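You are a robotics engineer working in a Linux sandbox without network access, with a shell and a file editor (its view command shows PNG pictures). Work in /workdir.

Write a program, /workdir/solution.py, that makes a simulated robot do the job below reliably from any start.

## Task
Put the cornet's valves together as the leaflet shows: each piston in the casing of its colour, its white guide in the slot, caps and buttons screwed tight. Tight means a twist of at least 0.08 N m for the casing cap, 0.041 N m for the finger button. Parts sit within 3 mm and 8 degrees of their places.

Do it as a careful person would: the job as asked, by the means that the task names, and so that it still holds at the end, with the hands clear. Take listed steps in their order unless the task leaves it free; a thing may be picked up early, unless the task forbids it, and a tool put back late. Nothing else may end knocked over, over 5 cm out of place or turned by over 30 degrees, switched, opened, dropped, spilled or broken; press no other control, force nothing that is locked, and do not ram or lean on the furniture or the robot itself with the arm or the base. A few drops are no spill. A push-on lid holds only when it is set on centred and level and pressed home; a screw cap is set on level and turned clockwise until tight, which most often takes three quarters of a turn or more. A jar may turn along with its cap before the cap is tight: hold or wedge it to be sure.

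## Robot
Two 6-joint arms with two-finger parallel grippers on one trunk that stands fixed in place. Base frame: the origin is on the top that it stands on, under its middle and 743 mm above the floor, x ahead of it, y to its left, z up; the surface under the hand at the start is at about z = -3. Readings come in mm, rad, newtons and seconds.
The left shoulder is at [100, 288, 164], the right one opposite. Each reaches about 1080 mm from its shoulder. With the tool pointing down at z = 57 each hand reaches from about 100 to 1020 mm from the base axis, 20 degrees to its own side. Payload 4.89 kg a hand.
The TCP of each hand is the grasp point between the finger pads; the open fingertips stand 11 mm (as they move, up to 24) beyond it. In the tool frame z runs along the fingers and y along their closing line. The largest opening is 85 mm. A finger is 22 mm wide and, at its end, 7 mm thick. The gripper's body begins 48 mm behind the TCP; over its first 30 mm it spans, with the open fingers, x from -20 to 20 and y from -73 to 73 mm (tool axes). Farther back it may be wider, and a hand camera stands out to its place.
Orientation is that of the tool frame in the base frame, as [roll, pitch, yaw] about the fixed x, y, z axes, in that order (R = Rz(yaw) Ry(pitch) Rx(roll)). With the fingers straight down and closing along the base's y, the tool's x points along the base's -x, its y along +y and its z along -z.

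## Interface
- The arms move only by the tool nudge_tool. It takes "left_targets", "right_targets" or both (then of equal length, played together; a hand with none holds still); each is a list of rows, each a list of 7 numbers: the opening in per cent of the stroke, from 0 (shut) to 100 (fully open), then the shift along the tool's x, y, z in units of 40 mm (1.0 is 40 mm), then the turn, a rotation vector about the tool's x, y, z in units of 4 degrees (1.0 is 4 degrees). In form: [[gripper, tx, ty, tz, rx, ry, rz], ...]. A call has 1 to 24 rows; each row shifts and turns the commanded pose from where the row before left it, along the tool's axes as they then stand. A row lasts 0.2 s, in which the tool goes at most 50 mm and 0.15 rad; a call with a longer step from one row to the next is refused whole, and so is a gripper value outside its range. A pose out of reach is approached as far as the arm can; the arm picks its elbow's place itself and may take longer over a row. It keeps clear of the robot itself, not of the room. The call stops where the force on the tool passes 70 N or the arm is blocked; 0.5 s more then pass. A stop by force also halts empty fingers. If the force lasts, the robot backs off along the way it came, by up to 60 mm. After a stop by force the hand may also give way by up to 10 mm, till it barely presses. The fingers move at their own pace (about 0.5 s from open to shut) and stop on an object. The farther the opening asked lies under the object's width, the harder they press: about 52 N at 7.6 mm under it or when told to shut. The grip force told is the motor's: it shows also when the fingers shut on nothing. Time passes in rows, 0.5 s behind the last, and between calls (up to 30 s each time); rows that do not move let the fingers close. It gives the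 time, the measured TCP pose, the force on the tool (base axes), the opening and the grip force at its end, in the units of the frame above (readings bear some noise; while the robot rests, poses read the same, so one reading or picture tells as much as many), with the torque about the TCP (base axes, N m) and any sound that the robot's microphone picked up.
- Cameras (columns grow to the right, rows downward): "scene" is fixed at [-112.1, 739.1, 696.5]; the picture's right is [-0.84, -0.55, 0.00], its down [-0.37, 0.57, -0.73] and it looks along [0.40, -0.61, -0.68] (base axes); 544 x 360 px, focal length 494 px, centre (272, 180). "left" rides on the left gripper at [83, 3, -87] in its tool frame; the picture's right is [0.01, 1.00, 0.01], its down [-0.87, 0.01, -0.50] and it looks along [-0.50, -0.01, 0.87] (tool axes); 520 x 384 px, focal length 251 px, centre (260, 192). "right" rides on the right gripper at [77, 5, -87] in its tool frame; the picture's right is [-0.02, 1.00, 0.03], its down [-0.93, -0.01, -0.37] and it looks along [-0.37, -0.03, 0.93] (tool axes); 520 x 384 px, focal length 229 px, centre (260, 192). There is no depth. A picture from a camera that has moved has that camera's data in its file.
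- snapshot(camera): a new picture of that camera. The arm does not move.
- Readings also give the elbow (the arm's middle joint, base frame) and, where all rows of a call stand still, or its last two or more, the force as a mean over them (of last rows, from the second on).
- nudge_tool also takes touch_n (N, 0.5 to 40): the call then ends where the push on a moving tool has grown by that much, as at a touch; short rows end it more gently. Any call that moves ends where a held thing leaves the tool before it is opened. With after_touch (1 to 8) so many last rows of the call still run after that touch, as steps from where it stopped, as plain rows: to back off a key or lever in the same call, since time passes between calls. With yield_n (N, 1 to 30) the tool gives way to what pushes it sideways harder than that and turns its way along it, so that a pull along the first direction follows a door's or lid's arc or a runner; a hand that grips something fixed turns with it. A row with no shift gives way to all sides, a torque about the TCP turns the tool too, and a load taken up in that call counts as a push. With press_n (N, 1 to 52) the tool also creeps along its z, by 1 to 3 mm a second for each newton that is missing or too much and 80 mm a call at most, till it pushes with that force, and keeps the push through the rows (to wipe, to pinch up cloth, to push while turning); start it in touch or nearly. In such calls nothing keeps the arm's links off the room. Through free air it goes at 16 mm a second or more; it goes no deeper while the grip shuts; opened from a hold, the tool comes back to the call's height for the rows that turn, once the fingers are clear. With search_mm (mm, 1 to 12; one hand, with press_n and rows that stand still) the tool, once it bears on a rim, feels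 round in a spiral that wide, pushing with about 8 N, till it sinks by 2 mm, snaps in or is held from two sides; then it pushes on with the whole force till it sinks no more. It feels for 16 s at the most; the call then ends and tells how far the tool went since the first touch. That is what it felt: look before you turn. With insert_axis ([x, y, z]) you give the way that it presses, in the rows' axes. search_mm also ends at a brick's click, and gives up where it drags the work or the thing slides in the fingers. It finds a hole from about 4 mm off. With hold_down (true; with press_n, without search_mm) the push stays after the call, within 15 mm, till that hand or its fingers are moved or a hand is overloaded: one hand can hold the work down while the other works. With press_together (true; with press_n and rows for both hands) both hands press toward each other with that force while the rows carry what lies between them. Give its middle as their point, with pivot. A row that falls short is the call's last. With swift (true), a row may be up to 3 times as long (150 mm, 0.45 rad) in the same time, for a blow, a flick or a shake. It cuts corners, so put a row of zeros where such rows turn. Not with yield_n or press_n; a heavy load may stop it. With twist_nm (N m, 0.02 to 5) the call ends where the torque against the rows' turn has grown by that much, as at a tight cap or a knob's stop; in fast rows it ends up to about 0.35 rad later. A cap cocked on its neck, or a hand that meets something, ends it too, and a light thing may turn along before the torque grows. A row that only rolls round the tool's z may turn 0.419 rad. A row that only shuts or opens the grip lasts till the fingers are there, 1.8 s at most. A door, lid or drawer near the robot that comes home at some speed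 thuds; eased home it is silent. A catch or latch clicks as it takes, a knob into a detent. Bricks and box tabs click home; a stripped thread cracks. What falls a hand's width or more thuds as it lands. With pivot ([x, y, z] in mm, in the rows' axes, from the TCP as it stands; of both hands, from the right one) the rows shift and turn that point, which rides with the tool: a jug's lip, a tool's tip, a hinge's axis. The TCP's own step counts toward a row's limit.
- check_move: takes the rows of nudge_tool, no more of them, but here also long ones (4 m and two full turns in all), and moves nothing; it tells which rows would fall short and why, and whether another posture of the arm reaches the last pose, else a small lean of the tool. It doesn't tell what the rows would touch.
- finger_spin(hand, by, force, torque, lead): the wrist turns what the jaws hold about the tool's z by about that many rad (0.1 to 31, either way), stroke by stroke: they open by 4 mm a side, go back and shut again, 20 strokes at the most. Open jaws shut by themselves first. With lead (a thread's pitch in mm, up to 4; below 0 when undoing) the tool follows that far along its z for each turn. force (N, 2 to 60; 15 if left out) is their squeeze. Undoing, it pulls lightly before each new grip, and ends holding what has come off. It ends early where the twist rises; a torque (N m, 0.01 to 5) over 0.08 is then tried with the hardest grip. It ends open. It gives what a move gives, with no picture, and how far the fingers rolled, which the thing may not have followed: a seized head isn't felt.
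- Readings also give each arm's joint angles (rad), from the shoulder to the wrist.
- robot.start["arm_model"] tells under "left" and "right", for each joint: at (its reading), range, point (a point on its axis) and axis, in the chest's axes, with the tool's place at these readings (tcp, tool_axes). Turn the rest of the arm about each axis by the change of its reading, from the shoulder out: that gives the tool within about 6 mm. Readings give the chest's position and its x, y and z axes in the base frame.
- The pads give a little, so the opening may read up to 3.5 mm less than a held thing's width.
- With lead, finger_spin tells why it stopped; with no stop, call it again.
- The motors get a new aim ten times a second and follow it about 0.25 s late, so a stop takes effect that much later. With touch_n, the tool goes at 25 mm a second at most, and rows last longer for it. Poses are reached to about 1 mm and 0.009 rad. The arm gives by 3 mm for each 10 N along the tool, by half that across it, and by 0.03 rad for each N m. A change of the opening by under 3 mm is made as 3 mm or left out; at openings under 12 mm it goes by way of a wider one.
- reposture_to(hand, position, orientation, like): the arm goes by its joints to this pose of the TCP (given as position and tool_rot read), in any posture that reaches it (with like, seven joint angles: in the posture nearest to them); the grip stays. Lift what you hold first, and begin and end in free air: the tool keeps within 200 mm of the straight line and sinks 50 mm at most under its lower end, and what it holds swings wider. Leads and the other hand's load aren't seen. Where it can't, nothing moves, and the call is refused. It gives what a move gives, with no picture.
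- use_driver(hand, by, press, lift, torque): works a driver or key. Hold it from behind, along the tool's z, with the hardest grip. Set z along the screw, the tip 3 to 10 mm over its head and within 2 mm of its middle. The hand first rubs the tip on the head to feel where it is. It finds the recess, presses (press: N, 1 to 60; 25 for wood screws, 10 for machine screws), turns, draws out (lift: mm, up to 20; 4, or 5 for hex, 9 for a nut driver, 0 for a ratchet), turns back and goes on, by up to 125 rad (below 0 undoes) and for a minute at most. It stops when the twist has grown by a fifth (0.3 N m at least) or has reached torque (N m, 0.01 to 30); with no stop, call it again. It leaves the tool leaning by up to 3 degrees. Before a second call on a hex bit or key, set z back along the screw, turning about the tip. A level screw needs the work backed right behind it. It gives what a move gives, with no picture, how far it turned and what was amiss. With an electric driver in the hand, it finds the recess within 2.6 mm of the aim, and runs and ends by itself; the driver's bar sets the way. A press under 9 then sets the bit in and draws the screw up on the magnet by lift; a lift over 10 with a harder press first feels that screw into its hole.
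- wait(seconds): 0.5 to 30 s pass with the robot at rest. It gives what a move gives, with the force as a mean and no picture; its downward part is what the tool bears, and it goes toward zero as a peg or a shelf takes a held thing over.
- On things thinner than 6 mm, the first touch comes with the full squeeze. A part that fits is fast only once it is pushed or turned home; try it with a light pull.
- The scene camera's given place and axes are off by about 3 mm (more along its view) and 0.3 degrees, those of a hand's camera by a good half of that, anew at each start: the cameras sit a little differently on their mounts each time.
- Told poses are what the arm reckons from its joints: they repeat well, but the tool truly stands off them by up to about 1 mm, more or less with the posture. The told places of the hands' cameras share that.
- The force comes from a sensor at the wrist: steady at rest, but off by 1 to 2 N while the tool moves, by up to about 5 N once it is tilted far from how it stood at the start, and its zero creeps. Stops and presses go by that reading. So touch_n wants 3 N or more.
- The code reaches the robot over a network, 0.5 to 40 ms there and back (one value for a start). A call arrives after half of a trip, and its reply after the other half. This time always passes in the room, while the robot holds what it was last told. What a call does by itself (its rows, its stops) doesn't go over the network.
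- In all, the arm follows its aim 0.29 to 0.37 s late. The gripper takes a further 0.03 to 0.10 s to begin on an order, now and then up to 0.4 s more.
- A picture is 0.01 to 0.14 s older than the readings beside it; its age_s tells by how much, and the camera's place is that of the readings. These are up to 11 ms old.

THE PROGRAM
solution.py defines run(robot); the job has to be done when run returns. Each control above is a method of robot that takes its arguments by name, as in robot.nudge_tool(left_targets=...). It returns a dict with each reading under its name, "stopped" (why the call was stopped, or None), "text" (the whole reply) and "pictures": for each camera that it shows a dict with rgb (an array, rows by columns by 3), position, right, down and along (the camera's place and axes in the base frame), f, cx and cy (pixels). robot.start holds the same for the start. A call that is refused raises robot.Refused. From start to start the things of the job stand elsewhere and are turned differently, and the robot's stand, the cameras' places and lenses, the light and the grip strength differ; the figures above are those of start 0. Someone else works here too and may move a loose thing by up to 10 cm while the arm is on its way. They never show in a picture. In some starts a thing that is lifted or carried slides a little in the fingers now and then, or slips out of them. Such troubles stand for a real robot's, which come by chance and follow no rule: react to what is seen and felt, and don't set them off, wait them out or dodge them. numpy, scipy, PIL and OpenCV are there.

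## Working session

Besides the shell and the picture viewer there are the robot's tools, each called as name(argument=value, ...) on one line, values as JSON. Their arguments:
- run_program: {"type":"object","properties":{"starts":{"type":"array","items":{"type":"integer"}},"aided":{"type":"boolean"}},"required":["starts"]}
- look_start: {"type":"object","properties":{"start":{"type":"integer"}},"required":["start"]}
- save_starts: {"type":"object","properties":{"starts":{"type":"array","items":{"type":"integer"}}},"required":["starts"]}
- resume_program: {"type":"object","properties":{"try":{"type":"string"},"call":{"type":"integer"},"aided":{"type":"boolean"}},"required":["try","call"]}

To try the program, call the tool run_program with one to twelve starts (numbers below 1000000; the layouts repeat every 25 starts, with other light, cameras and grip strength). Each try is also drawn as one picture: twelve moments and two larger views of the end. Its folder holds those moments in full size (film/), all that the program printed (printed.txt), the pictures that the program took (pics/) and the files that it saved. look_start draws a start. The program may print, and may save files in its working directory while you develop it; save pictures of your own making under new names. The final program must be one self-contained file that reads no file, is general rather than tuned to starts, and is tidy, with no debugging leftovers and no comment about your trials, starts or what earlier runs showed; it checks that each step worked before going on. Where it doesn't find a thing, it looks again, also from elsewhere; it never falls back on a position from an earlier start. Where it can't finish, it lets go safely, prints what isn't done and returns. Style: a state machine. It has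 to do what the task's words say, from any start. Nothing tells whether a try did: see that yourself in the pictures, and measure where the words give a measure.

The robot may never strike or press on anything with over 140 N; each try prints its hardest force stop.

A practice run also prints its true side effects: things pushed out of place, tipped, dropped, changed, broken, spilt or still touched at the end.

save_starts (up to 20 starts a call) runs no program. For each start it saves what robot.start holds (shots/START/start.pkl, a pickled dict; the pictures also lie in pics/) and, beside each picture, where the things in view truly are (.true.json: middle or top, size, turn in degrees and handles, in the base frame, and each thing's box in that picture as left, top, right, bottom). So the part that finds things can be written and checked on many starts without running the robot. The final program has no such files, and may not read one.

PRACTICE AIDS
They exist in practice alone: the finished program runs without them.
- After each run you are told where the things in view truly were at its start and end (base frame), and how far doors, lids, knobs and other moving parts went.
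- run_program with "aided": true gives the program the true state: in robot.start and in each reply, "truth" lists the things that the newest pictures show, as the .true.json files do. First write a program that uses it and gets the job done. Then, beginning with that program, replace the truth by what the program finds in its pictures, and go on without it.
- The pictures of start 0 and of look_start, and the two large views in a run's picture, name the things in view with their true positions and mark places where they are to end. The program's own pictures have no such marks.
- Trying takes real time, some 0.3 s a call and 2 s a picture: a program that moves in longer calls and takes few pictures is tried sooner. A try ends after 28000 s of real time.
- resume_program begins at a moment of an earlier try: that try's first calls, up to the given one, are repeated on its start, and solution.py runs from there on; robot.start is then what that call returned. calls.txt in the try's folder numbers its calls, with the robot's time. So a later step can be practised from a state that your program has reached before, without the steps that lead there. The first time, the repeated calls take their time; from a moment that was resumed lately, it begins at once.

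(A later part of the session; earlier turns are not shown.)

```bash
cd /workdir; grep -n "STOP\|!! Set\|DISAG" runs/039_start25/log.txt | cut -c1-150; grep -h DISAG runs/039_*/log.txt | cut -c1-420 | head -8; grep -c DISAG runs/039_*/log.txt | tr '\n' ' '
```

```text
26:187 STOP stopped in row 8 (left hand): the held thing left the tool; the commanded pose is now the measured one
27:187 !! Setback: the left arm was stopped on its way: stopped in row 8 (left hand): the held thing left the tool; the commanded pose is now the meas
44:228 DISAGREE left hand would fall short: row 7 (row 7: the arm would meet the robot's body; short by 9.0 mm and 0.07 rad; no clear posture reaches 
71:345 DISAGREE right hand would fall short: row 6, 7, 8, 9, 10, 11, 12, 13, 14, 15, 16, 17, 18, 19, 20, 21, 22, 23, 24 (row 6: the arm would meet the
72:346 DISAGREE right hand would fall short: row 5, 6, 7, 8, 9, 10, 11, 12, 13, 14, 15, 16, 17, 18, 19, 20, 21, 22, 23, 24 (row 5: the arm would meet 
73:347 DISAGREE right hand would fall short: row 5, 6, 7, 8, 9, 10, 11, 12, 13, 14, 15, 16, 17, 18, 19, 20, 21, 22, 23, 24 (row 5: the arm would meet 
75:399 !! Setback: the piston's guide was not seen.
79:401 DISAGREE right hand would fall short: row 8, 9, 10, 11 (row 8: the arm would meet the other arm; short by 24.0 mm and 0.157 rad; another postur
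85:428 DISAGREE right hand would fall short: row 8, 9, 10, 11, 12 (row 8: the arm would meet the other arm; short by 12.0 mm and 0.017 rad; another po
86:429 DISAGREE right hand would fall short: row 9, 10, 11, 12 (row 9: the arm would meet the other arm; short by 11.0 mm and 0.017 rad; another postu
103:480 DISAGREE right hand would fall short: row 6, 7, 8, 9, 10, 11, 12, 13 (row 6: the arm would meet the other arm; short by 31.0 mm and 0.07 rad; 
104:481 DISAGREE right hand would fall short: row 6, 7, 8, 9, 10, 11, 12, 13 (row 6: the arm would meet the other arm; short by 28.0 mm and 0.07 rad; 
105:482 DISAGREE right hand would fall short: row 7, 8, 9, 10, 11, 12, 13, 14 (row 7: the arm would meet the other arm; short by 25.0 mm and 0.122 rad
106:483 DISAGREE right hand would fall short: row 6, 7, 8, 9, 10, 11, 12, 13, 14 (row 6: the arm would meet the other arm; short by 4.0 mm and 0.017 r
107:484 DISAGREE right hand would fall short: row 5, 6, 7, 8, 9, 10, 11, 12, 13, 14, 15 (row 5: the arm would meet the other arm; short by 14.0 mm and
131:556 DISAGREE left hand would fall short: row 19 (row 19: the arm would meet the robot's body; short by 6.0 mm and 0.017 rad; no clear posture reac
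132:557 DISAGREE left hand would fall short: row 20 (row 20: the arm would meet the robot's body; short by 10.0 mm and 0.035 rad; no clear posture rea
133:558 DISAGREE left hand would fall short: row 22 (row 22: the arm would meet the robot's body; short by 6.0 mm and 0.017 rad; no clear posture reac
134:559 DISAGREE left hand would fall short: row 22 (row 22: the arm would meet the robot's body; short by 6.0 mm and 0.017 rad; no clear posture reac
135:560 DISAGREE left hand would fall short: row 19 (row 19: the arm would meet the robot's body; short by 7.0 mm and 0.017 rad; no clear posture reac
140:606 DISAGREE right hand would fall short: row 16, 17, 18, 19, 20, 22 (row 16: the arm would meet the other arm; short by 5.0 mm and 0.052 rad; ano
145:619 DISAGREE right hand would fall short: row 7, 8, 9, 10, 11, 12, 13 (row 7: the arm would meet the other arm; short by 27.0 mm and 0.017 rad; an
146:620 DISAGREE right hand would fall short: row 8, 9, 10, 11, 12, 13, 14 (row 8: the arm would meet the other arm; short by 33.0 mm and 0.035 rad; a
147:621 DISAGREE right hand would fall short: row 7, 8, 9, 10, 11, 12, 13, 14, 15 (row 7: the arm would meet the other arm; short by 4.0 mm and 0.0 ra
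148:622 DISAGREE right hand would fall short: row 8, 9, 10, 11, 12, 13, 14, 15 (row 8: the arm would meet the other arm; short by 9.0 mm and 0.0 rad; 
149:623 DISAGREE right hand would fall short: row 8, 9, 10, 11, 12, 13, 14, 15, 16 (row 8: the arm would meet the other arm; short by 10.0 mm and 0.0 
158:663 STOP stopped in row 16 (right hand): the held thing left the tool; the commanded pose is now the measured one
160:663 !! Setback: the right arm was stopped on its way: stopped in row 16 (right hand): the held thing left the tool; the commanded pose is now the 
164:666 STOP stopped in row 4 (right hand): the force on the tool passed its limit at 85 N (the readings are from after the stop); the commanded pose 
165:666 !! Setback: the right arm was stopped on its way: stopped in row 4 (right hand): the force on the tool passed its limit at 85 N (the readings 
169:669 STOP stopped in row 2 (right hand): the force on the tool passed its limit at 78 N (the readings are from after the stop); the commanded pose 
170:669 !! Setback: the right arm was stopped on its way: stopped in row 2 (right hand): the force on the tool passed its limit at 78 N (the readings 
293:1254 STOP stopped in row 1 (right hand): the held thing left the tool; the commanded pose is now the measured one
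294:1254 !! Setback: the button has left the fingers.
300:1267 STOP stopped in row 6 (right hand): the held thing left the tool; the commanded pose is now the measured one
301:1267 !! Setback: the right arm was stopped on its way: stopped in row 6 (right hand): the held thing left the tool; the commanded pose is now the 
324:1389 DISAGREE left hand would fall short: row 9, 10, 11 (row 9: the arm would meet the robot's body; short by 6.0 mm and 0.07 rad; no clear postur
325:1390 DISAGREE left hand would fall short: row 11 (row 11: the arm would meet the robot's body; short by 10.0 mm and 0.035 rad; no clear posture re
326:1391 DISAGREE left hand would fall short: row 9, 10, 11 (row 9: the arm would meet the robot's body; short by 6.0 mm and 0.052 rad; no clear postu
327:1392 DISAGREE left hand would fall short: row 10, 11, 12 (row 10: the arm would meet the robot's body; short by 5.0 mm and 0.052 rad; no clear pos
328:1393 DISAGREE left hand would fall short: row 12 (row 12: the arm would meet the robot's body; short by 7.0 mm and 0.052 rad; no clear posture rea
355:1529 DISAGREE right hand would fall short: row 10, 11 (row 10: the arm would meet the robot's body; short by 9.0 mm and 0.07 rad; no clear posture
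356:1534 DISAGREE right hand would fall short: row 1, 2, 3, 4, 5, 6, 7 (row 1: the arm would meet the robot's body; short by 9.0 mm and 0.07 rad; no c
357:1535 DISAGREE right hand would fall short: row 6, 7 (row 6: the arm would meet the robot's body; short by 8.0 mm and 0.052 rad; no clear posture r
358:1536 DISAGREE right hand would fall short: row 4, 5, 6, 7 (row 4: the arm would meet the robot's body; short by 8.0 mm and 0.052 rad; no clear pos
359:1537 DISAGREE right hand would fall short: row 5, 6, 7, 8 (row 5: the arm would meet the robot's body; short by 14.0 mm and 0.087 rad; no clear po
360:1538 DISAGREE right hand would fall short: row 7 (row 7: the arm would meet the robot's body; short by 30.0 mm and 0.122 rad; no clear posture rea
228 DISAGREE left hand would fall short: row 7 (row 7: the arm would meet the robot's body; short by 9.0 mm and 0.07 rad; no clear posture reaches the last pose from here; it does with the tool turned by [-0.105, -0.175, -0.175] rad about the base axes)
345 DISAGREE right hand would fall short: row 6, 7, 8, 9, 10, 11, 12, 13, 14, 15, 16, 17, 18, 19, 20, 21, 22, 23, 24 (row 6: the arm would meet the other arm; short by 61.0 mm and 0.192 rad; another posture of the arm reaches the last pose)
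346 DISAGREE right hand would fall short: row 5, 6, 7, 8, 9, 10, 11, 12, 13, 14, 15, 16, 17, 18, 19, 20, 21, 22, 23, 24 (row 5: the arm would meet the other arm; short by 38.0 mm and 0.105 rad; another posture of the arm reaches the last pose)
347 DISAGREE right hand would fall short: row 5, 6, 7, 8, 9, 10, 11, 12, 13, 14, 15, 16, 17, 18, 19, 20, 21, 22, 23, 24 (row 5: the arm would meet the other arm; short by 4.0 mm and 0.017 rad; another posture of the arm reaches the last pose)
401 DISAGREE right hand would fall short: row 8, 9, 10, 11 (row 8: the arm would meet the other arm; short by 24.0 mm and 0.157 rad; another posture of the arm reaches the last pose)
428 DISAGREE right hand would fall short: row 8, 9, 10, 11, 12 (row 8: the arm would meet the other arm; short by 12.0 mm and 0.017 rad; another posture of the arm reaches the last pose)
429 DISAGREE right hand would fall short: row 9, 10, 11, 12 (row 9: the arm would meet the other arm; short by 11.0 mm and 0.017 rad; another posture of the arm reaches the last pose)
480 DISAGREE right hand would fall short: row 6, 7, 8, 9, 10, 11, 12, 13 (row 6: the arm would meet the other arm; short by 31.0 mm and 0.07 rad; another posture of the arm reaches the last pose)
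runs/039_start25/log.txt:34 runs/039_start36/log.txt:1 runs/039_start38/log.txt:47 runs/039_start44/log.txt:0 runs/039_start47/log.txt:0 runs/039_start48/log.txt:52 runs/039_start49/log.txt:70 runs/039_start53/log.txt:44 runs/039_start71/log.txt:5 
```

```bash
cd /workdir && grep -v DISAG runs/039_start25/log.txt | sed -n '/^5[3-9][0-9] CHOOSE/,/^8[0-9][0-9] CHOOSE/p' | cut -c1-135 | head -75; awk '$1>=657 && $1<=675' runs/039_start25/raw.txt | cut -c1-170
```

```text
553 CHOOSE piston blue piston[212.2 408.5  61.9] T0 s18
553 SEARCH right t1001 cpu124 mem469
576   views left 4 [ 86.  403.    7.5] | true blue piston [126.    5.   53.5] T0 Y-77.0
576 CHOOSE piston blue piston[212.2 408.5  61.9] T0 s18
576 EXAMINE right t1025 cpu130 mem469
599   views right 4 [212.2 408.5  78.1] | true blue piston [ -0.2  -0.5 -17.1] T0 Y-77.0
611   piston piston[211.7 408.8  60.2] T0 s29 blue g-166 | true blue piston [ 0.3 -0.8  0.8] T0 Y-77.0
611 PICK right t1093 cpu138 mem469
617   close True 4.80 4.97 57.6 [0.  0.1 1.6]
618 CARRY right t1110 cpu138 mem469
623 SET_DOWN right t1110 cpu138 mem469
628   hand piston[ 0.1 -0.  46.1] T180 s29 blue g106 -> [0. 0. 0.] 0.00 miss [-0.  -0.2  0.6] | true blue piston [-0.   0.4  0.6] T0 Y-
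631 CHOOSE piston blue piston[ 500.9 -259.6   48. ] T0 s29 blue g119
631 EXAMINE right t1131 cpu139 mem469
651   views right 4 [ 500.9 -259.6   64.2] | true blue piston [  0.1   0.6 -16.2] T0 Y-152.0
656   piston piston[ 500.5 -260.2   48.1] T0 s74 blue g117 | true blue piston [ 0.5  1.2 -0.1] T0 Y-152.0
656 PICK right t1184 cpu145 mem469
662   close True 4.80 4.97 58.1 [-0.2  0.4  1.6]
663 STOP stopped in row 16 (right hand): the held thing left the tool; the commanded pose is now the measured one
663 heard: thud
663 !! Setback: the right arm was stopped on its way: stopped in row 16 (right hand): the held thing left the tool; the commanded pose 
663 RECOVER right t1203 cpu145 mem469
664 CHOOSE piston blue piston[ 500.5 -260.2   48.1] T0 s9 blue g117
664 SEARCH right t1204 cpu145 mem469
666 STOP stopped in row 4 (right hand): the force on the tool passed its limit at 85 N (the readings are from after the stop); the comm
666 !! Setback: the right arm was stopped on its way: stopped in row 4 (right hand): the force on the tool passed its limit at 85 N (th
666 RECOVER right t1206 cpu145 mem469
667 CHOOSE piston blue piston[ 500.5 -260.2   48.1] T0 s9 blue g117
667 SEARCH right t1206 cpu145 mem469
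669 STOP stopped in row 2 (right hand): the force on the tool passed its limit at 78 N (the readings are from after the stop); the comm
669 !! Setback: the right arm was stopped on its way: stopped in row 2 (right hand): the force on the tool passed its limit at 78 N (th
669 RECOVER right t1208 cpu145 mem469
670 CHOOSE piston blue piston[ 500.5 -260.2   48.1] T0 s9 blue g117
670 SEARCH right t1209 cpu145 mem469
690   views right 4 [ 497.  -269.     7.5] | true blue piston [-9.  35.  40.5] T0 Y-151.0
690 CHOOSE piston blue piston[ 488.5 -235.    47.5] T0 s46
690 EXAMINE right t1244 cpu166 mem469
708   views right 4 [ 488.7 -235.    63.8] | true blue piston [ -0.7   1.  -15.8] T0 Y-151.0
712   piston piston[ 488.  -234.7   48.4] T0 s75 blue g122 | true blue piston [ 0.   0.7 -0.4] T0 Y-151.0
712 PICK right t1297 cpu171 mem469
718   close True 4.80 4.98 57.2 [-0.2  0.5  1.7]
719 CARRY right t1316 cpu172 mem469
723   hand piston[ 5.9 -0.  44.9] T169 s75 blue g118 -> [0. 0. 0.] 0.00 miss [ 0.5  0.4 -0.7] | true blue piston [-1.  -0.2 -0.6] T0 Y-
723 INSERT right t1322 cpu172 mem469
725   sinks True to -10.00 at -10.9 [0. 0.] 0.00 [0.5 0.9 1.7]
726     slide -22.9 0.00 [-0.3  0.8  2. ] [-0.   0.1  0. ]
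727     slide -54.0 0.00 [ 2.3 -1.   1.9] [ 0.3 -0.   0. ]
728     press -66.50 11.90 -> -64.0* 0.00 [0.  0.8 2.2]
728 RELEASE right t1336 cpu172 mem469
730 CHECK right t1340 cpu172 mem469
734    proud -0.74 True [0.5 0.3 1.8] 0.00
735 CHOOSE cap red cap[345.9 101.4   2.2] T1 s66
735 EXAMINE left t1348 cpu172 mem469
755   views left 4 [345.9 101.4   2.2] | true casing cap [-0.9 -0.4  0.8] T0 Y-167.0
755   rec cap[345.3 101.5   2.2] T1 s67 | true casing cap [-0.3 -0.5  0.8] T0 Y-167.0
755 PICK left t1383 cpu181 mem469
760   close True 27.10 27.29 35.0 [0.5 0.3 1.3]
761 CARRY left t1401 cpu181 mem469
763 INSERT left t1404 cpu181 mem469
765   sinks True to 13.90 at 12.3 [0. 0.] 0.00 [0.5 0.4 0.3]
767   sinks True to -5.00 at -3.9* [0. 0.] 0.00 [ 0.  -0.1  0.5]
767 TIGHTEN left t1414 cpu181 mem469
767   range 36
826 !! The red valve's cap is tight at 0.25 N m.
826   tw 20/2 10/1 20/1 20/2 10/2 30/2 20/2 10/2 10/1 10/2 30/2 70/1 -50*/1
826 RELEASE left t1544 cpu181 mem469
828 CHECK left t1547 cpu181 mem469
832    proud -0.81 True [ 0.4 -0.3  1.2] 12.90
833 CHOOSE cap blue cap[300.  187.9   3.3] T2 s65
657 {'right_targets': 3} [416.8, -212.7, 179.8] [3.135, 0.695, 2.613] [1.4, 2.0, 1.0] [-0.14, 0.25, -0.21] 13.1 None
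659 {'right_targets': 15} [501.0, -260.0, 185.7] [-3.138, 0.003, -2.358] [-0.1, 0.1, 1.4] [-0.02, -0.01, 0.02] 13.1 None
660 {'right_targets': 24, 'touch_n': 4.0} [500.6, -260.5, 115.5] [-3.138, 0.003, -2.358] [0.0, 0.0, 1.3] [0.02, -0.02, 0.04] 13.1 None
661 {'right_targets': 7, 'touch_n': 4.1} [500.9, -260.0, 94.0] [-3.14, -0.005, -2.358] [0.2, 0.5, 1.3] [-0.05, 0.03, 0.03] 13.1 None
662 {'right_targets': 3} [501.0, -260.1, 94.1] [3.135, -0.004, -2.358] [-0.2, 0.4, 1.6] [-0.04, -0.05, 0.04] 4.8 None
663 {'right_targets': 16} [500.4, -259.8, 185.6] [-3.138, -0.005, -2.357] [0.0, 0.1, 0.9] [0.01, 0.0, 0.01] 0.0 stopped in row 16 (right hand): the held thing left the to
664 {'right_targets': 1} [500.1, -259.9, 192.0] [-3.14, -0.005, -2.357] [-0.2, 0.1, 0.9] [0.0, -0.05, 0.02] 0.0 None
666 {'right_targets': 4} [502.8, -271.8, 116.4] [3.141, 0.345, -2.358] [0.3, 0.8, 7.1] [-0.01, 0.1, 0.0] 0.0 stopped in row 4 (right hand): the force on the tool passed 
667 {'right_targets': 1} [503.0, -271.8, 123.7] [-3.138, 0.34, -2.358] [0.8, 1.2, 1.4] [-0.16, 0.16, 0.01] 0.0 None
669 {'right_targets': 2} [499.9, -273.5, 114.5] [-3.129, 0.394, -2.351] [0.9, 1.0, 7.2] [-0.04, 0.16, 0.01] 0.0 stopped in row 2 (right hand): the force on the tool passe
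670 {'right_targets': 1} [499.4, -273.1, 120.3] [-3.126, 0.386, -2.349] [0.7, 1.3, 1.3] [-0.17, 0.17, 0.0] 0.0 None
672 {'right_targets': 2} [495.2, -272.8, 87.9] [-3.138, 0.36, -2.353] [0.9, 0.9, 19.5] [-0.01, 0.08, 0.01] 0.0 None
673 {'right_targets': 3} [495.1, -272.8, 88.0] [-3.138, 0.36, -2.353] [0.4, 1.2, 1.3] [-0.14, 0.11, 0.03] 85.1 None
```

```bash
cd /workdir && for s in 36 38 53; do echo == $s; for n in $(grep "fell short" runs/039_start$s/log.txt | cut -d' ' -f1); do grep -B3 "^$n !! " runs/039_start$s/log.txt | cut -c1-150 | head -3; awk -v n=$n '$1>=n-2 && $1<=n+1' runs/039_start$s/raw.txt | cut -c1-150; echo; done; done | head -70
```

```text
== 36
697   views right 4 [  62.2 -291.4    4.6] | true finger button [0.8 0.4 1.4] T0 Y62.0
697   rec button[  61.8 -291.6    6.5] T2 s32 | true finger button [ 1.2  0.6 -0.5] T0 Y62.0
697 PICK right t1311 cpu122 mem436
699 {'right_targets': 23} [52.4, -116.7, 585.9] [-3.136, -0.005, -1.997] [0.3, 0.5, -1.2] [-0.08, 0.05, 0.0] 85.2 None
700 {'right_targets': 1} [52.4, -116.9, 593.4] [-3.136, -0.007, -1.999] [0.7, 0.8, -1.1] [-0.11, 0.12, 0.01] 85.2 None

== 38
197 CHECK left t345 cpu51 mem384
197 CHOOSE spring green spring[157.7 344.9   9.6] T0 s27
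197 EXAMINE left t345 cpu51 mem384
204 {'left_targets': 24} [157.6, 314.6, 77.5] [2.939, 0.651, -1.883] [1.8, -0.7, -1.1] [0.15, 0.23, 0.23] 85.2 None
205 {'left_targets': 2} [157.7, 315.8, 76.1] [3.069, 0.689, -1.681] [1.0, -0.7, -0.7] [0.11, 0.15, 0.14] 85.2 None
206 {'left_targets': 1} [157.6, 316.0, 83.4] [3.068, 0.688, -1.682] [1.1, -0.6, -0.9] [0.12, 0.15, 0.16] 85.2 None

486     slide -41.2 -12.00 [-3.5  3.7 16. ] [-0.4  1.1  0. ]
487     press -66.50 26.00 -> -57.1* -12.00 [  1.2  -1.9 -16.8]
488     slide -23.4 3.00 [  2.6  -2.9 -19. ] [-0.   0.7  0. ]
487 {'left_targets': 20, 'touch_n': 10.21} [246.5, 12.4, 164.4] [3.138, 0.003, -1.393] [1.3, -1.7, -17.8] [-0.13, -0.03, -0.02] 4.5 stopped in row 20 
488 {'left_targets': 7, 'touch_n': 23.11} [245.8, 13.7, 198.3] [3.142, -0.002, -1.133] [2.7, -2.7, -20.0] [-0.19, -0.2, -0.04] 4.5 None
489 {'left_targets': 7, 'touch_n': 40.0} [246.7, 13.1, 184.5] [3.136, 0.0, -0.916] [-3.4, 0.8, 13.7] [0.08, 0.18, -0.03] 4.5 None
490 {'left_targets': 8} [246.6, 14.1, 229.6] [3.138, 0.005, -0.916] [0.3, -0.4, -1.1] [0.01, 0.02, -0.01] 4.5 None

511     slide -40.9 -12.00 [-2.9  2.8 14.6] [-0.2  1.   0. ]
512     press -66.50 24.60 -> -57.0* -12.00 [  1.2  -1.4 -16.5]
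513     slide -23.7 3.00 [  2.5  -2.8 -19.6] [0.2 0.6 0. ]
512 {'left_targets': 20, 'touch_n': 10.13} [246.2, 12.3, 164.5] [-3.14, 0.0, -1.389] [1.3, -1.5, -17.2] [-0.08, -0.05, -0.03] 4.5 stopped in row 20 (l
513 {'left_targets': 7, 'touch_n': 23.44} [245.9, 13.8, 198.0] [3.138, 0.002, -1.136] [2.6, -2.9, -20.3] [-0.2, -0.22, -0.05] 4.5 None
514 {'left_targets': 7, 'touch_n': 40.0} [246.8, 13.5, 185.0] [3.136, 0.007, -0.916] [-2.4, 0.1, 13.8] [0.0, 0.13, -0.02] 4.5 None
515 {'left_targets': 8} [246.4, 14.4, 228.7] [3.138, 0.012, -0.916] [0.5, -0.3, -1.1] [0.0, 0.07, -0.02] 4.5 None

574     slide -37.8 -18.00 [-2.2  1.5 15.6] [-0.6  0.7  0. ]
575     press -66.50 25.60 -> -56.4 -18.00 [-5.6  0.8 18.2]
576     slide -19.8 3.00 [  0.1  -1.7 -18.4] [-0.6  0.5  0. ]
575 {'left_targets': 20, 'touch_n': 10.06} [246.4, 13.5, 160.8] [3.14, 0.002, -1.546] [-5.6, 0.7, 16.8] [0.11, 0.11, 0.0] 4.5 None
576 {'left_targets': 11, 'touch_n': 40.0} [245.8, 14.2, 197.6] [3.138, 0.0, -1.178] [0.1, -1.8, -19.8] [-0.19, 0.05, -0.05] 4.5 None
577 {'left_targets': 7, 'touch_n': 40.0} [246.3, 14.1, 188.2] [3.131, 0.0, -0.913] [-4.6, 0.9, 14.1] [0.1, 0.3, -0.07] 4.5 None
578 {'left_targets': 7} [246.7, 14.4, 224.9] [3.137, 0.002, -0.911] [0.3, -0.3, -0.9] [0.01, 0.04, -0.03] 4.5 None

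605     slide -37.7 -18.00 [-1.1  0.7 15.5] [-0.4  1.3  0. ]
606     press -66.50 25.50 -> -56.3 -18.00 [-3.7  0.3 18.1]
607     slide -21.0 3.00 [  0.5  -2.1 -18.9] [-0.3  1.   0. ]
606 {'left_targets': 20, 'touch_n': 10.01} [246.3, 14.0, 160.9] [3.138, -0.003, -1.541] [-4.0, -0.1, 17.2] [0.15, 0.23, -0.01] 4.5 None
607 {'left_targets': 11, 'touch_n': 40.0} [245.6, 15.1, 196.4] [3.14, 0.0, -1.178] [0.2, -2.5, -19.8] [-0.16, -0.04, -0.02] 4.5 None
608 {'left_targets': 7, 'touch_n': 40.0} [246.3, 14.4, 188.5] [3.135, 0.001, -0.912] [-4.4, -1.5, 13.8] [0.03, 0.28, -0.04] 4.5 None
609 {'left_targets': 7} [246.7, 16.0, 223.9] [3.14, 0.003, -0.911] [-0.3, -0.1, -0.4] [-0.04, -0.04, -0.03] 4.5 None

== 53
513     slide -50.8 12.00 [1.  3.7 9. ] [-0.1  0.6  0. ]
514     press -66.50 19.00 -> -54.8* 12.00 [-0.1  0.6  2.5]
515     slide -24.3 0.00 [ 1.4  0.9 -2. ] [0.1 0.7 0. ]
514 {'right_targets': 19, 'touch_n': 10.12} [193.5, 88.0, 174.3] [3.14, -0.005, 1.417] [0.3, 0.9, 0.5] [-0.06, 0.03, 0.02] 4.9 stopped in row 9 (right
515 {'right_targets': 7, 'touch_n': 40.0} [193.1, 88.2, 206.4] [3.138, -0.002, 1.218] [1.8, 1.2, -4.0] [-0.01, -0.16, 0.0] 4.9 None
516 {'right_targets': 7, 'touch_n': 40.0} [193.8, 88.3, 196.1] [-3.136, 0.002, 1.135] [1.1, 1.2, 5.4] [-0.04, -0.02, 0.01] 4.9 None
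517 {'right_targets': 8} [194.0, 88.2, 247.1] [-3.135, 0.007, 1.134] [0.0, 0.2, -2.1] [-0.04, 0.0, 0.0] 4.9 None
```

```bash
cd /workdir && ls dev dev/src runs | head -100 && wc -l dev/src/*.py && cat dev/mk.sh && cat dev/aid.py && cat dev/lg.sh
```

```text
dev:
aid.py
ba.py
boards.pkl
cal.pkl
carve.py
carve2.py
data.py
e1.py
e10.py
e11.py
e12.py
e13.py
e14.py
e15.py
e2.py
e3.py
e4.py
e5.py
e6.py
e7.py
e8.py
e9.py
ed.py
fake.py
geo.py
kin.py
lab.py
layouts.txt
lg.sh
m.png
mk.sh
mos.py
overlay.py
rec12.pkl
rec14.pkl
rec2.pkl
rec21.pkl
rec22.pkl
rec24.pkl
rec3.pkl
rec5.pkl
rec9.pkl
spot.pkl
spot3.pkl
src
t.py
t2.py
t_b.py
t_ba.py
t_boards.py
t_det.py
t_g.py
t_hand.py
t_pis.py
t_plan.py
t_rec.py
t_route.py
t_smoke.py
t_spot.py
t_spot2.py
t_spot3.py
t_spot4.py
t_spot5.py
t_v.py
tab.py
tab2.py
v.py
xlib.py

dev/src:
a_geometry.py
b_robot_model.py
c_bench.py
d_views.py
e_fixtures.py
f_parts.py
m_arm.py
n_plans.py
p_fitting.py
z_job.py

runs:
002_start1
004_start0
005_start0
006_start0
006_start3
007_start0
007_start1
007_start10
007_start11
007_start2
007_start3
007_start4
007_start5
007_start6
007_start7
007_start8
007_start9
   207 dev/src/a_geometry.py
    88 dev/src/b_robot_model.py
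   242 dev/src/c_bench.py
   115 dev/src/d_views.py
   257 dev/src/e_fixtures.py
   175 dev/src/f_parts.py
   320 dev/src/m_arm.py
   170 dev/src/n_plans.py
   158 dev/src/p_fitting.py
   334 dev/src/z_job.py
  2066 total
#!/bin/bash
# mk.sh [job pickle to resume from]
cd /workdir; cat dev/src/*.py dev/aid.py > solution.py
[ -n "$1" ] && python3 -c "
import sys,zlib,base64; print('import zlib,base64; RESUME=zlib.decompress(base64.b64decode(%r)); G[\"n\"]=%d'%(base64.b64encode(zlib.compress(open('$1','rb').read())),int('$1'[-8:-4])))" >> solution.py
python3 -m pyflakes solution.py 2>/dev/null | grep -v "redefinition" ; python3 -m py_compile solution.py

import pickle,time,resource
np.set_printoptions(suppress=True,linewidth=200,precision=1)
def dump(v): return dict(pic=dict(rgb=v.rgb,position=v.told.p,right=v.told.R[:,0],down=v.told.R[:,1],along=v.told.R[:,2],f=v.focal,cx=v.middle[0]+.5,cy=v.middle[1]+.5),tool=(v.tool.p,v.tool.R),opening=v.opening,arms=[(a.start,a.start+a.axis*a.length,a.radius) for a in v.arms],err=v.mount_error.copy(),truth=getattr(v,'truth',None))
def dpart(p): return p and (ORDER.index(p.kind),p.size,p.centre,p.axis,p.colour,p.guide,p.strength,p.examined)
def upart(d): return d and Part(ORDER[d[0]],*d[1:])
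def dfix(f): return f and (f.origin,f.yaw,f.size)
def ufix(f): return f and Fixture(*f)
G={'n':0,'job':None,'truth':[]}
LOG=open('log.txt','w'); RAW=open('raw.txt','w')
def log(*a): LOG.write('%d '%G['n']+' '.join(('%.2f'%x if isinstance(x,float) else str(x)) for x in a)+'\n'); LOG.flush()
_print=print
def print(*a): log('!!',*a); 'tight at' in a[0] or _print(*a)
def pp(p): return p and '%s%s T%d s%.0f'%(p.kind.name,p.centre,p.tilt,min(p.strength,999))+(' %s g%.0f'%(p.colour,bearing(p.guide)) if p.guide is not None else '')
def near_truth(c):
    T=[t for t in G['truth'] if t['name'].split()[-1] in('spring','piston','cap','button')]
    if not T: return ''
    t=min(T,key=lambda t:norm(c-t['centre'])); return '| true %s %s T%s Y%s'%(t['name'],np.array(t['centre'])-c,t['tilt'],t['yaw'])
CAP_CALLS=1600
class Enough(BaseException): pass
class Spy:
    def __init__(s,robot): s.r=robot; s.start=robot.start; s.Refused=robot.Refused
    def __getattr__(s,n):
        def f(**k):
            G['n']+=1
            if G['n']>CAP_CALLS: raise Enough()
            r=getattr(s.r,n)(**k)
            if n=='nudge_tool': RAW.write('%d %s %s\n'%(G['n'],{a:(len(b) if isinstance(b,list) else round(b,2)) for a,b in k.items()},' '.join(str(r[list(k)[0][:-8]+'_'+w]) for w in('position','tool_rot','wrist_force','wrist_torque','finger_gap'))+' '+str(r['stopped'])[:60])); RAW.flush()
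            if n=='check_move' and 'fall short' in r['text']: log('DISAGREE',r['text'][:420].replace('\n',' '))
            if n=='snapshot': G['truth']=r.get('truth') or []
            if r.get('stopped') and 'asked' not in r['stopped']: log('STOP',r['stopped'])
            if 'heard' in r['text']: log([l for l in r['text'].split('\n') if 'heard' in l][0][:90])
            return r
        return f
def after(cls,name):
    def deco(g):
        f=getattr(cls,name) if cls else globals()[name]
        def w(*a,**k):
            r=f(*a,**k)
            try: g(r,*a,**k)
            except Exception as e: log('AID ERROR',name,repr(e))
            return r
        setattr(cls,name,w) if cls else globals().update({name:w})
    return deco
@after(Arm,'look')
def _(v,a): v.truth=G['truth']
@after(Arm,'close_on')
def _(r,a,p):
    if G['state']!='tighten' or not r: log('  close',r,a.gap,p.width,a.read('grasp_force'),a.read('wrist_force'))
@after(Arm,'move')
def _(r,a,*x,**k):
    if 'twist_nm' in k: G['tw'].append('%.0f%s/%.0f'%(1000*a.read('wrist_torque')[2],'*' if r else '',a.read('wrist_force')[2]))
@after(Fitting,'sinks')
def _(r,f,a,b,*x): log('  sinks',r,'to',float(b),'at',G.get('h'),f.offset[:2],float(f.spin),f.arm.load)
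@after(Arm,'feel')
def _(r,a,*x):
    f=G['job'].fitting
    if G['state']=='check': j=G['job']; log('   proud',(a.pose.out([0,0,fingertip(a.opening)])-j.valve.at(a.cornet,j.kind.seat+j.kind.height))[2],r,a.load,a.gap)
    if f: G['h']='%.1f%s'%(f.height,'*' if r else '')
@after(Fitting,'press_to')
def _(r,f,h,p):
    if p>4.1: log('    press',float(h),float(p),'->',G.get('h'),float(f.spin),f.arm.load)
@after(Fitting,'slide_to')
def _(r,f,h,p): log('    slide',G.get('h'),float(p),f.arm.load,f.offset)
@after(Fitting,'is_on_stem')
def _(r,f): log('  on stem',r)
@after(Fitting,'stroke_range')
def _(r,f,o): log('  range',r)
@after(Job,'close_views')
def _(r,j,a,place,*x): pickle.dump(dict(views=[dump(v) for v in r],place=place,job=djob(j)),open('views%04d.pkl'%G['n'],'wb')); log('  views',a.name,len(r),place,near_truth(place))
@after(None,'recognise')
def _(r,*a,hasty=False): hasty or log('  rec',pp(r),near_truth(r.centre))
@after(None,'guide_profile')
def _(r,V,p): G['gv']=V
@after(Job,'read_piston')
def _(r,*a): pickle.dump(dict(views=[dump(v) for v in G.pop('gv')],part=dpart(r)),open('guide%04d.pkl'%G['n'],'wb')); log('  piston',pp(r),near_truth(r.centre))
@after(None,'fit_rims')
def _(r,*a): log('  rims',r[0].at(RIM_HEIGHT*UP),r[0].yaw,'%.3f'%r[0].size,r[1])
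@after(None,'seen_in_hand')
def _(r,v,h):
    pickle.dump(dict(view=dump(v),hold=dpart(h)),open('hand%04d.pkl'%G['n'],'wb')); log('  hand',pp(h),'->',r.centre-h.centre,r.tilt-h.tilt,'miss',v.tool.p-G['job'].arm.aim.p,near_truth(r.carried_by(v.tool).centre))
def djob(j):
    b=j.bench
    return dict(level=b.level,leaflet=b.leaflet and (b.leaflet.p,b.leaflet.R),fix=[dfix(f) for f in(b.cornet,b.rack,b.tray)],parts=[dpart(p) for p in b.parts],valves=[(v.place,v.colour,[dpart(p) for p in v.parts]) for v in b.valves],
        arms=[(a.aim.p,a.aim.R,a.opening,dpart(a.held),a.mount_error,dfix(a.cornet)) for a in j.arms],hope=j.hope.astype(np.float16))
def ujob(j,d):
    b=j.bench; b.level=d['level']; b.leaflet=Pose(*d['leaflet']); b.cornet,b.rack,b.tray=map(ufix,d['fix']); b.parts=list(map(upart,d['parts'])); b.valves=[Valve(y,c,list(map(upart,P))) for y,c,P in d['valves']]; b.fixed=b.fixed_things()
    for a,(p,R,o,h,e,c) in zip(j.arms,d['arms']): a.aim,a.opening,a.held,a.mount_error,a.cornet=Pose(p,R),o,upart(h),e,ufix(c)
    j.hope=d['hope'].astype(float); j.spots[...,2]=b.floor(j.spots)
def traced(name):
    f=getattr(Job,name)
    def w(j):
        if name=='survey' and RESUME: ujob(j,pickle.loads(RESUME)); return State.CHOOSE
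        if name=='choose': pickle.dump(djob(j),open('job%04d.pkl'%G['n'],'wb'))
        G['state']=name; G['tw']=[]
        if name!='choose': log(name.upper(),j.arm.name,'t%.0f cpu%.0f mem%d'%(j.arm.readings['t'],time.process_time(),resource.getrusage(0).ru_maxrss//1000))
        try: r=f(j)
        finally:
            if G['tw']: log('  tw',' '.join(G['tw']))
            if name=='survey': pickle.dump({a.name[0]+str(i):dump(v) for a in j.arms for i,v in enumerate(j.overview[a])},open('overview.pkl','wb'))
        if name=='choose': log('CHOOSE',j.kind.name,j.valve.colour,pp(j.part))
        if name=='sight_valves': log([(v.place,v.colour) for v in j.bench.valves],'level',j.bench.level,'\n   '+'; '.join(pp(p) for p in sorted(j.bench.parts,key=lambda p:-p.strength)[3:15]))
        return r
    setattr(Job,name,w)
for _s in State:
    if _s is not State.END: traced(_s.name.lower())
RESUME=None
def run(robot):
    G['job']=Job(Spy(robot))
    try: G['job'].run()
    except Enough: print('CALL CAP')
    except Exception as e:
        import traceback; log(traceback.format_exc()); raise SystemExit('CRASH '+repr(e))
#!/bin/bash
# compact log
for d in "$@"; do echo == $d; cut -c1-150 $d/log.txt | grep  "piston piston\|hand piston\|press\|slide\|sinks\|!!\|SET_D\|SEARCH\|STOP\|stem False\|proud\|close False.* [0-9]*\.[0-9]* [1-9]" | sed 's/ 0.00 / /; s/-> \[0. 0. 0.\]//' | awk '/sinks False/{printf "%s ",$7; next}{print}'; done
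```

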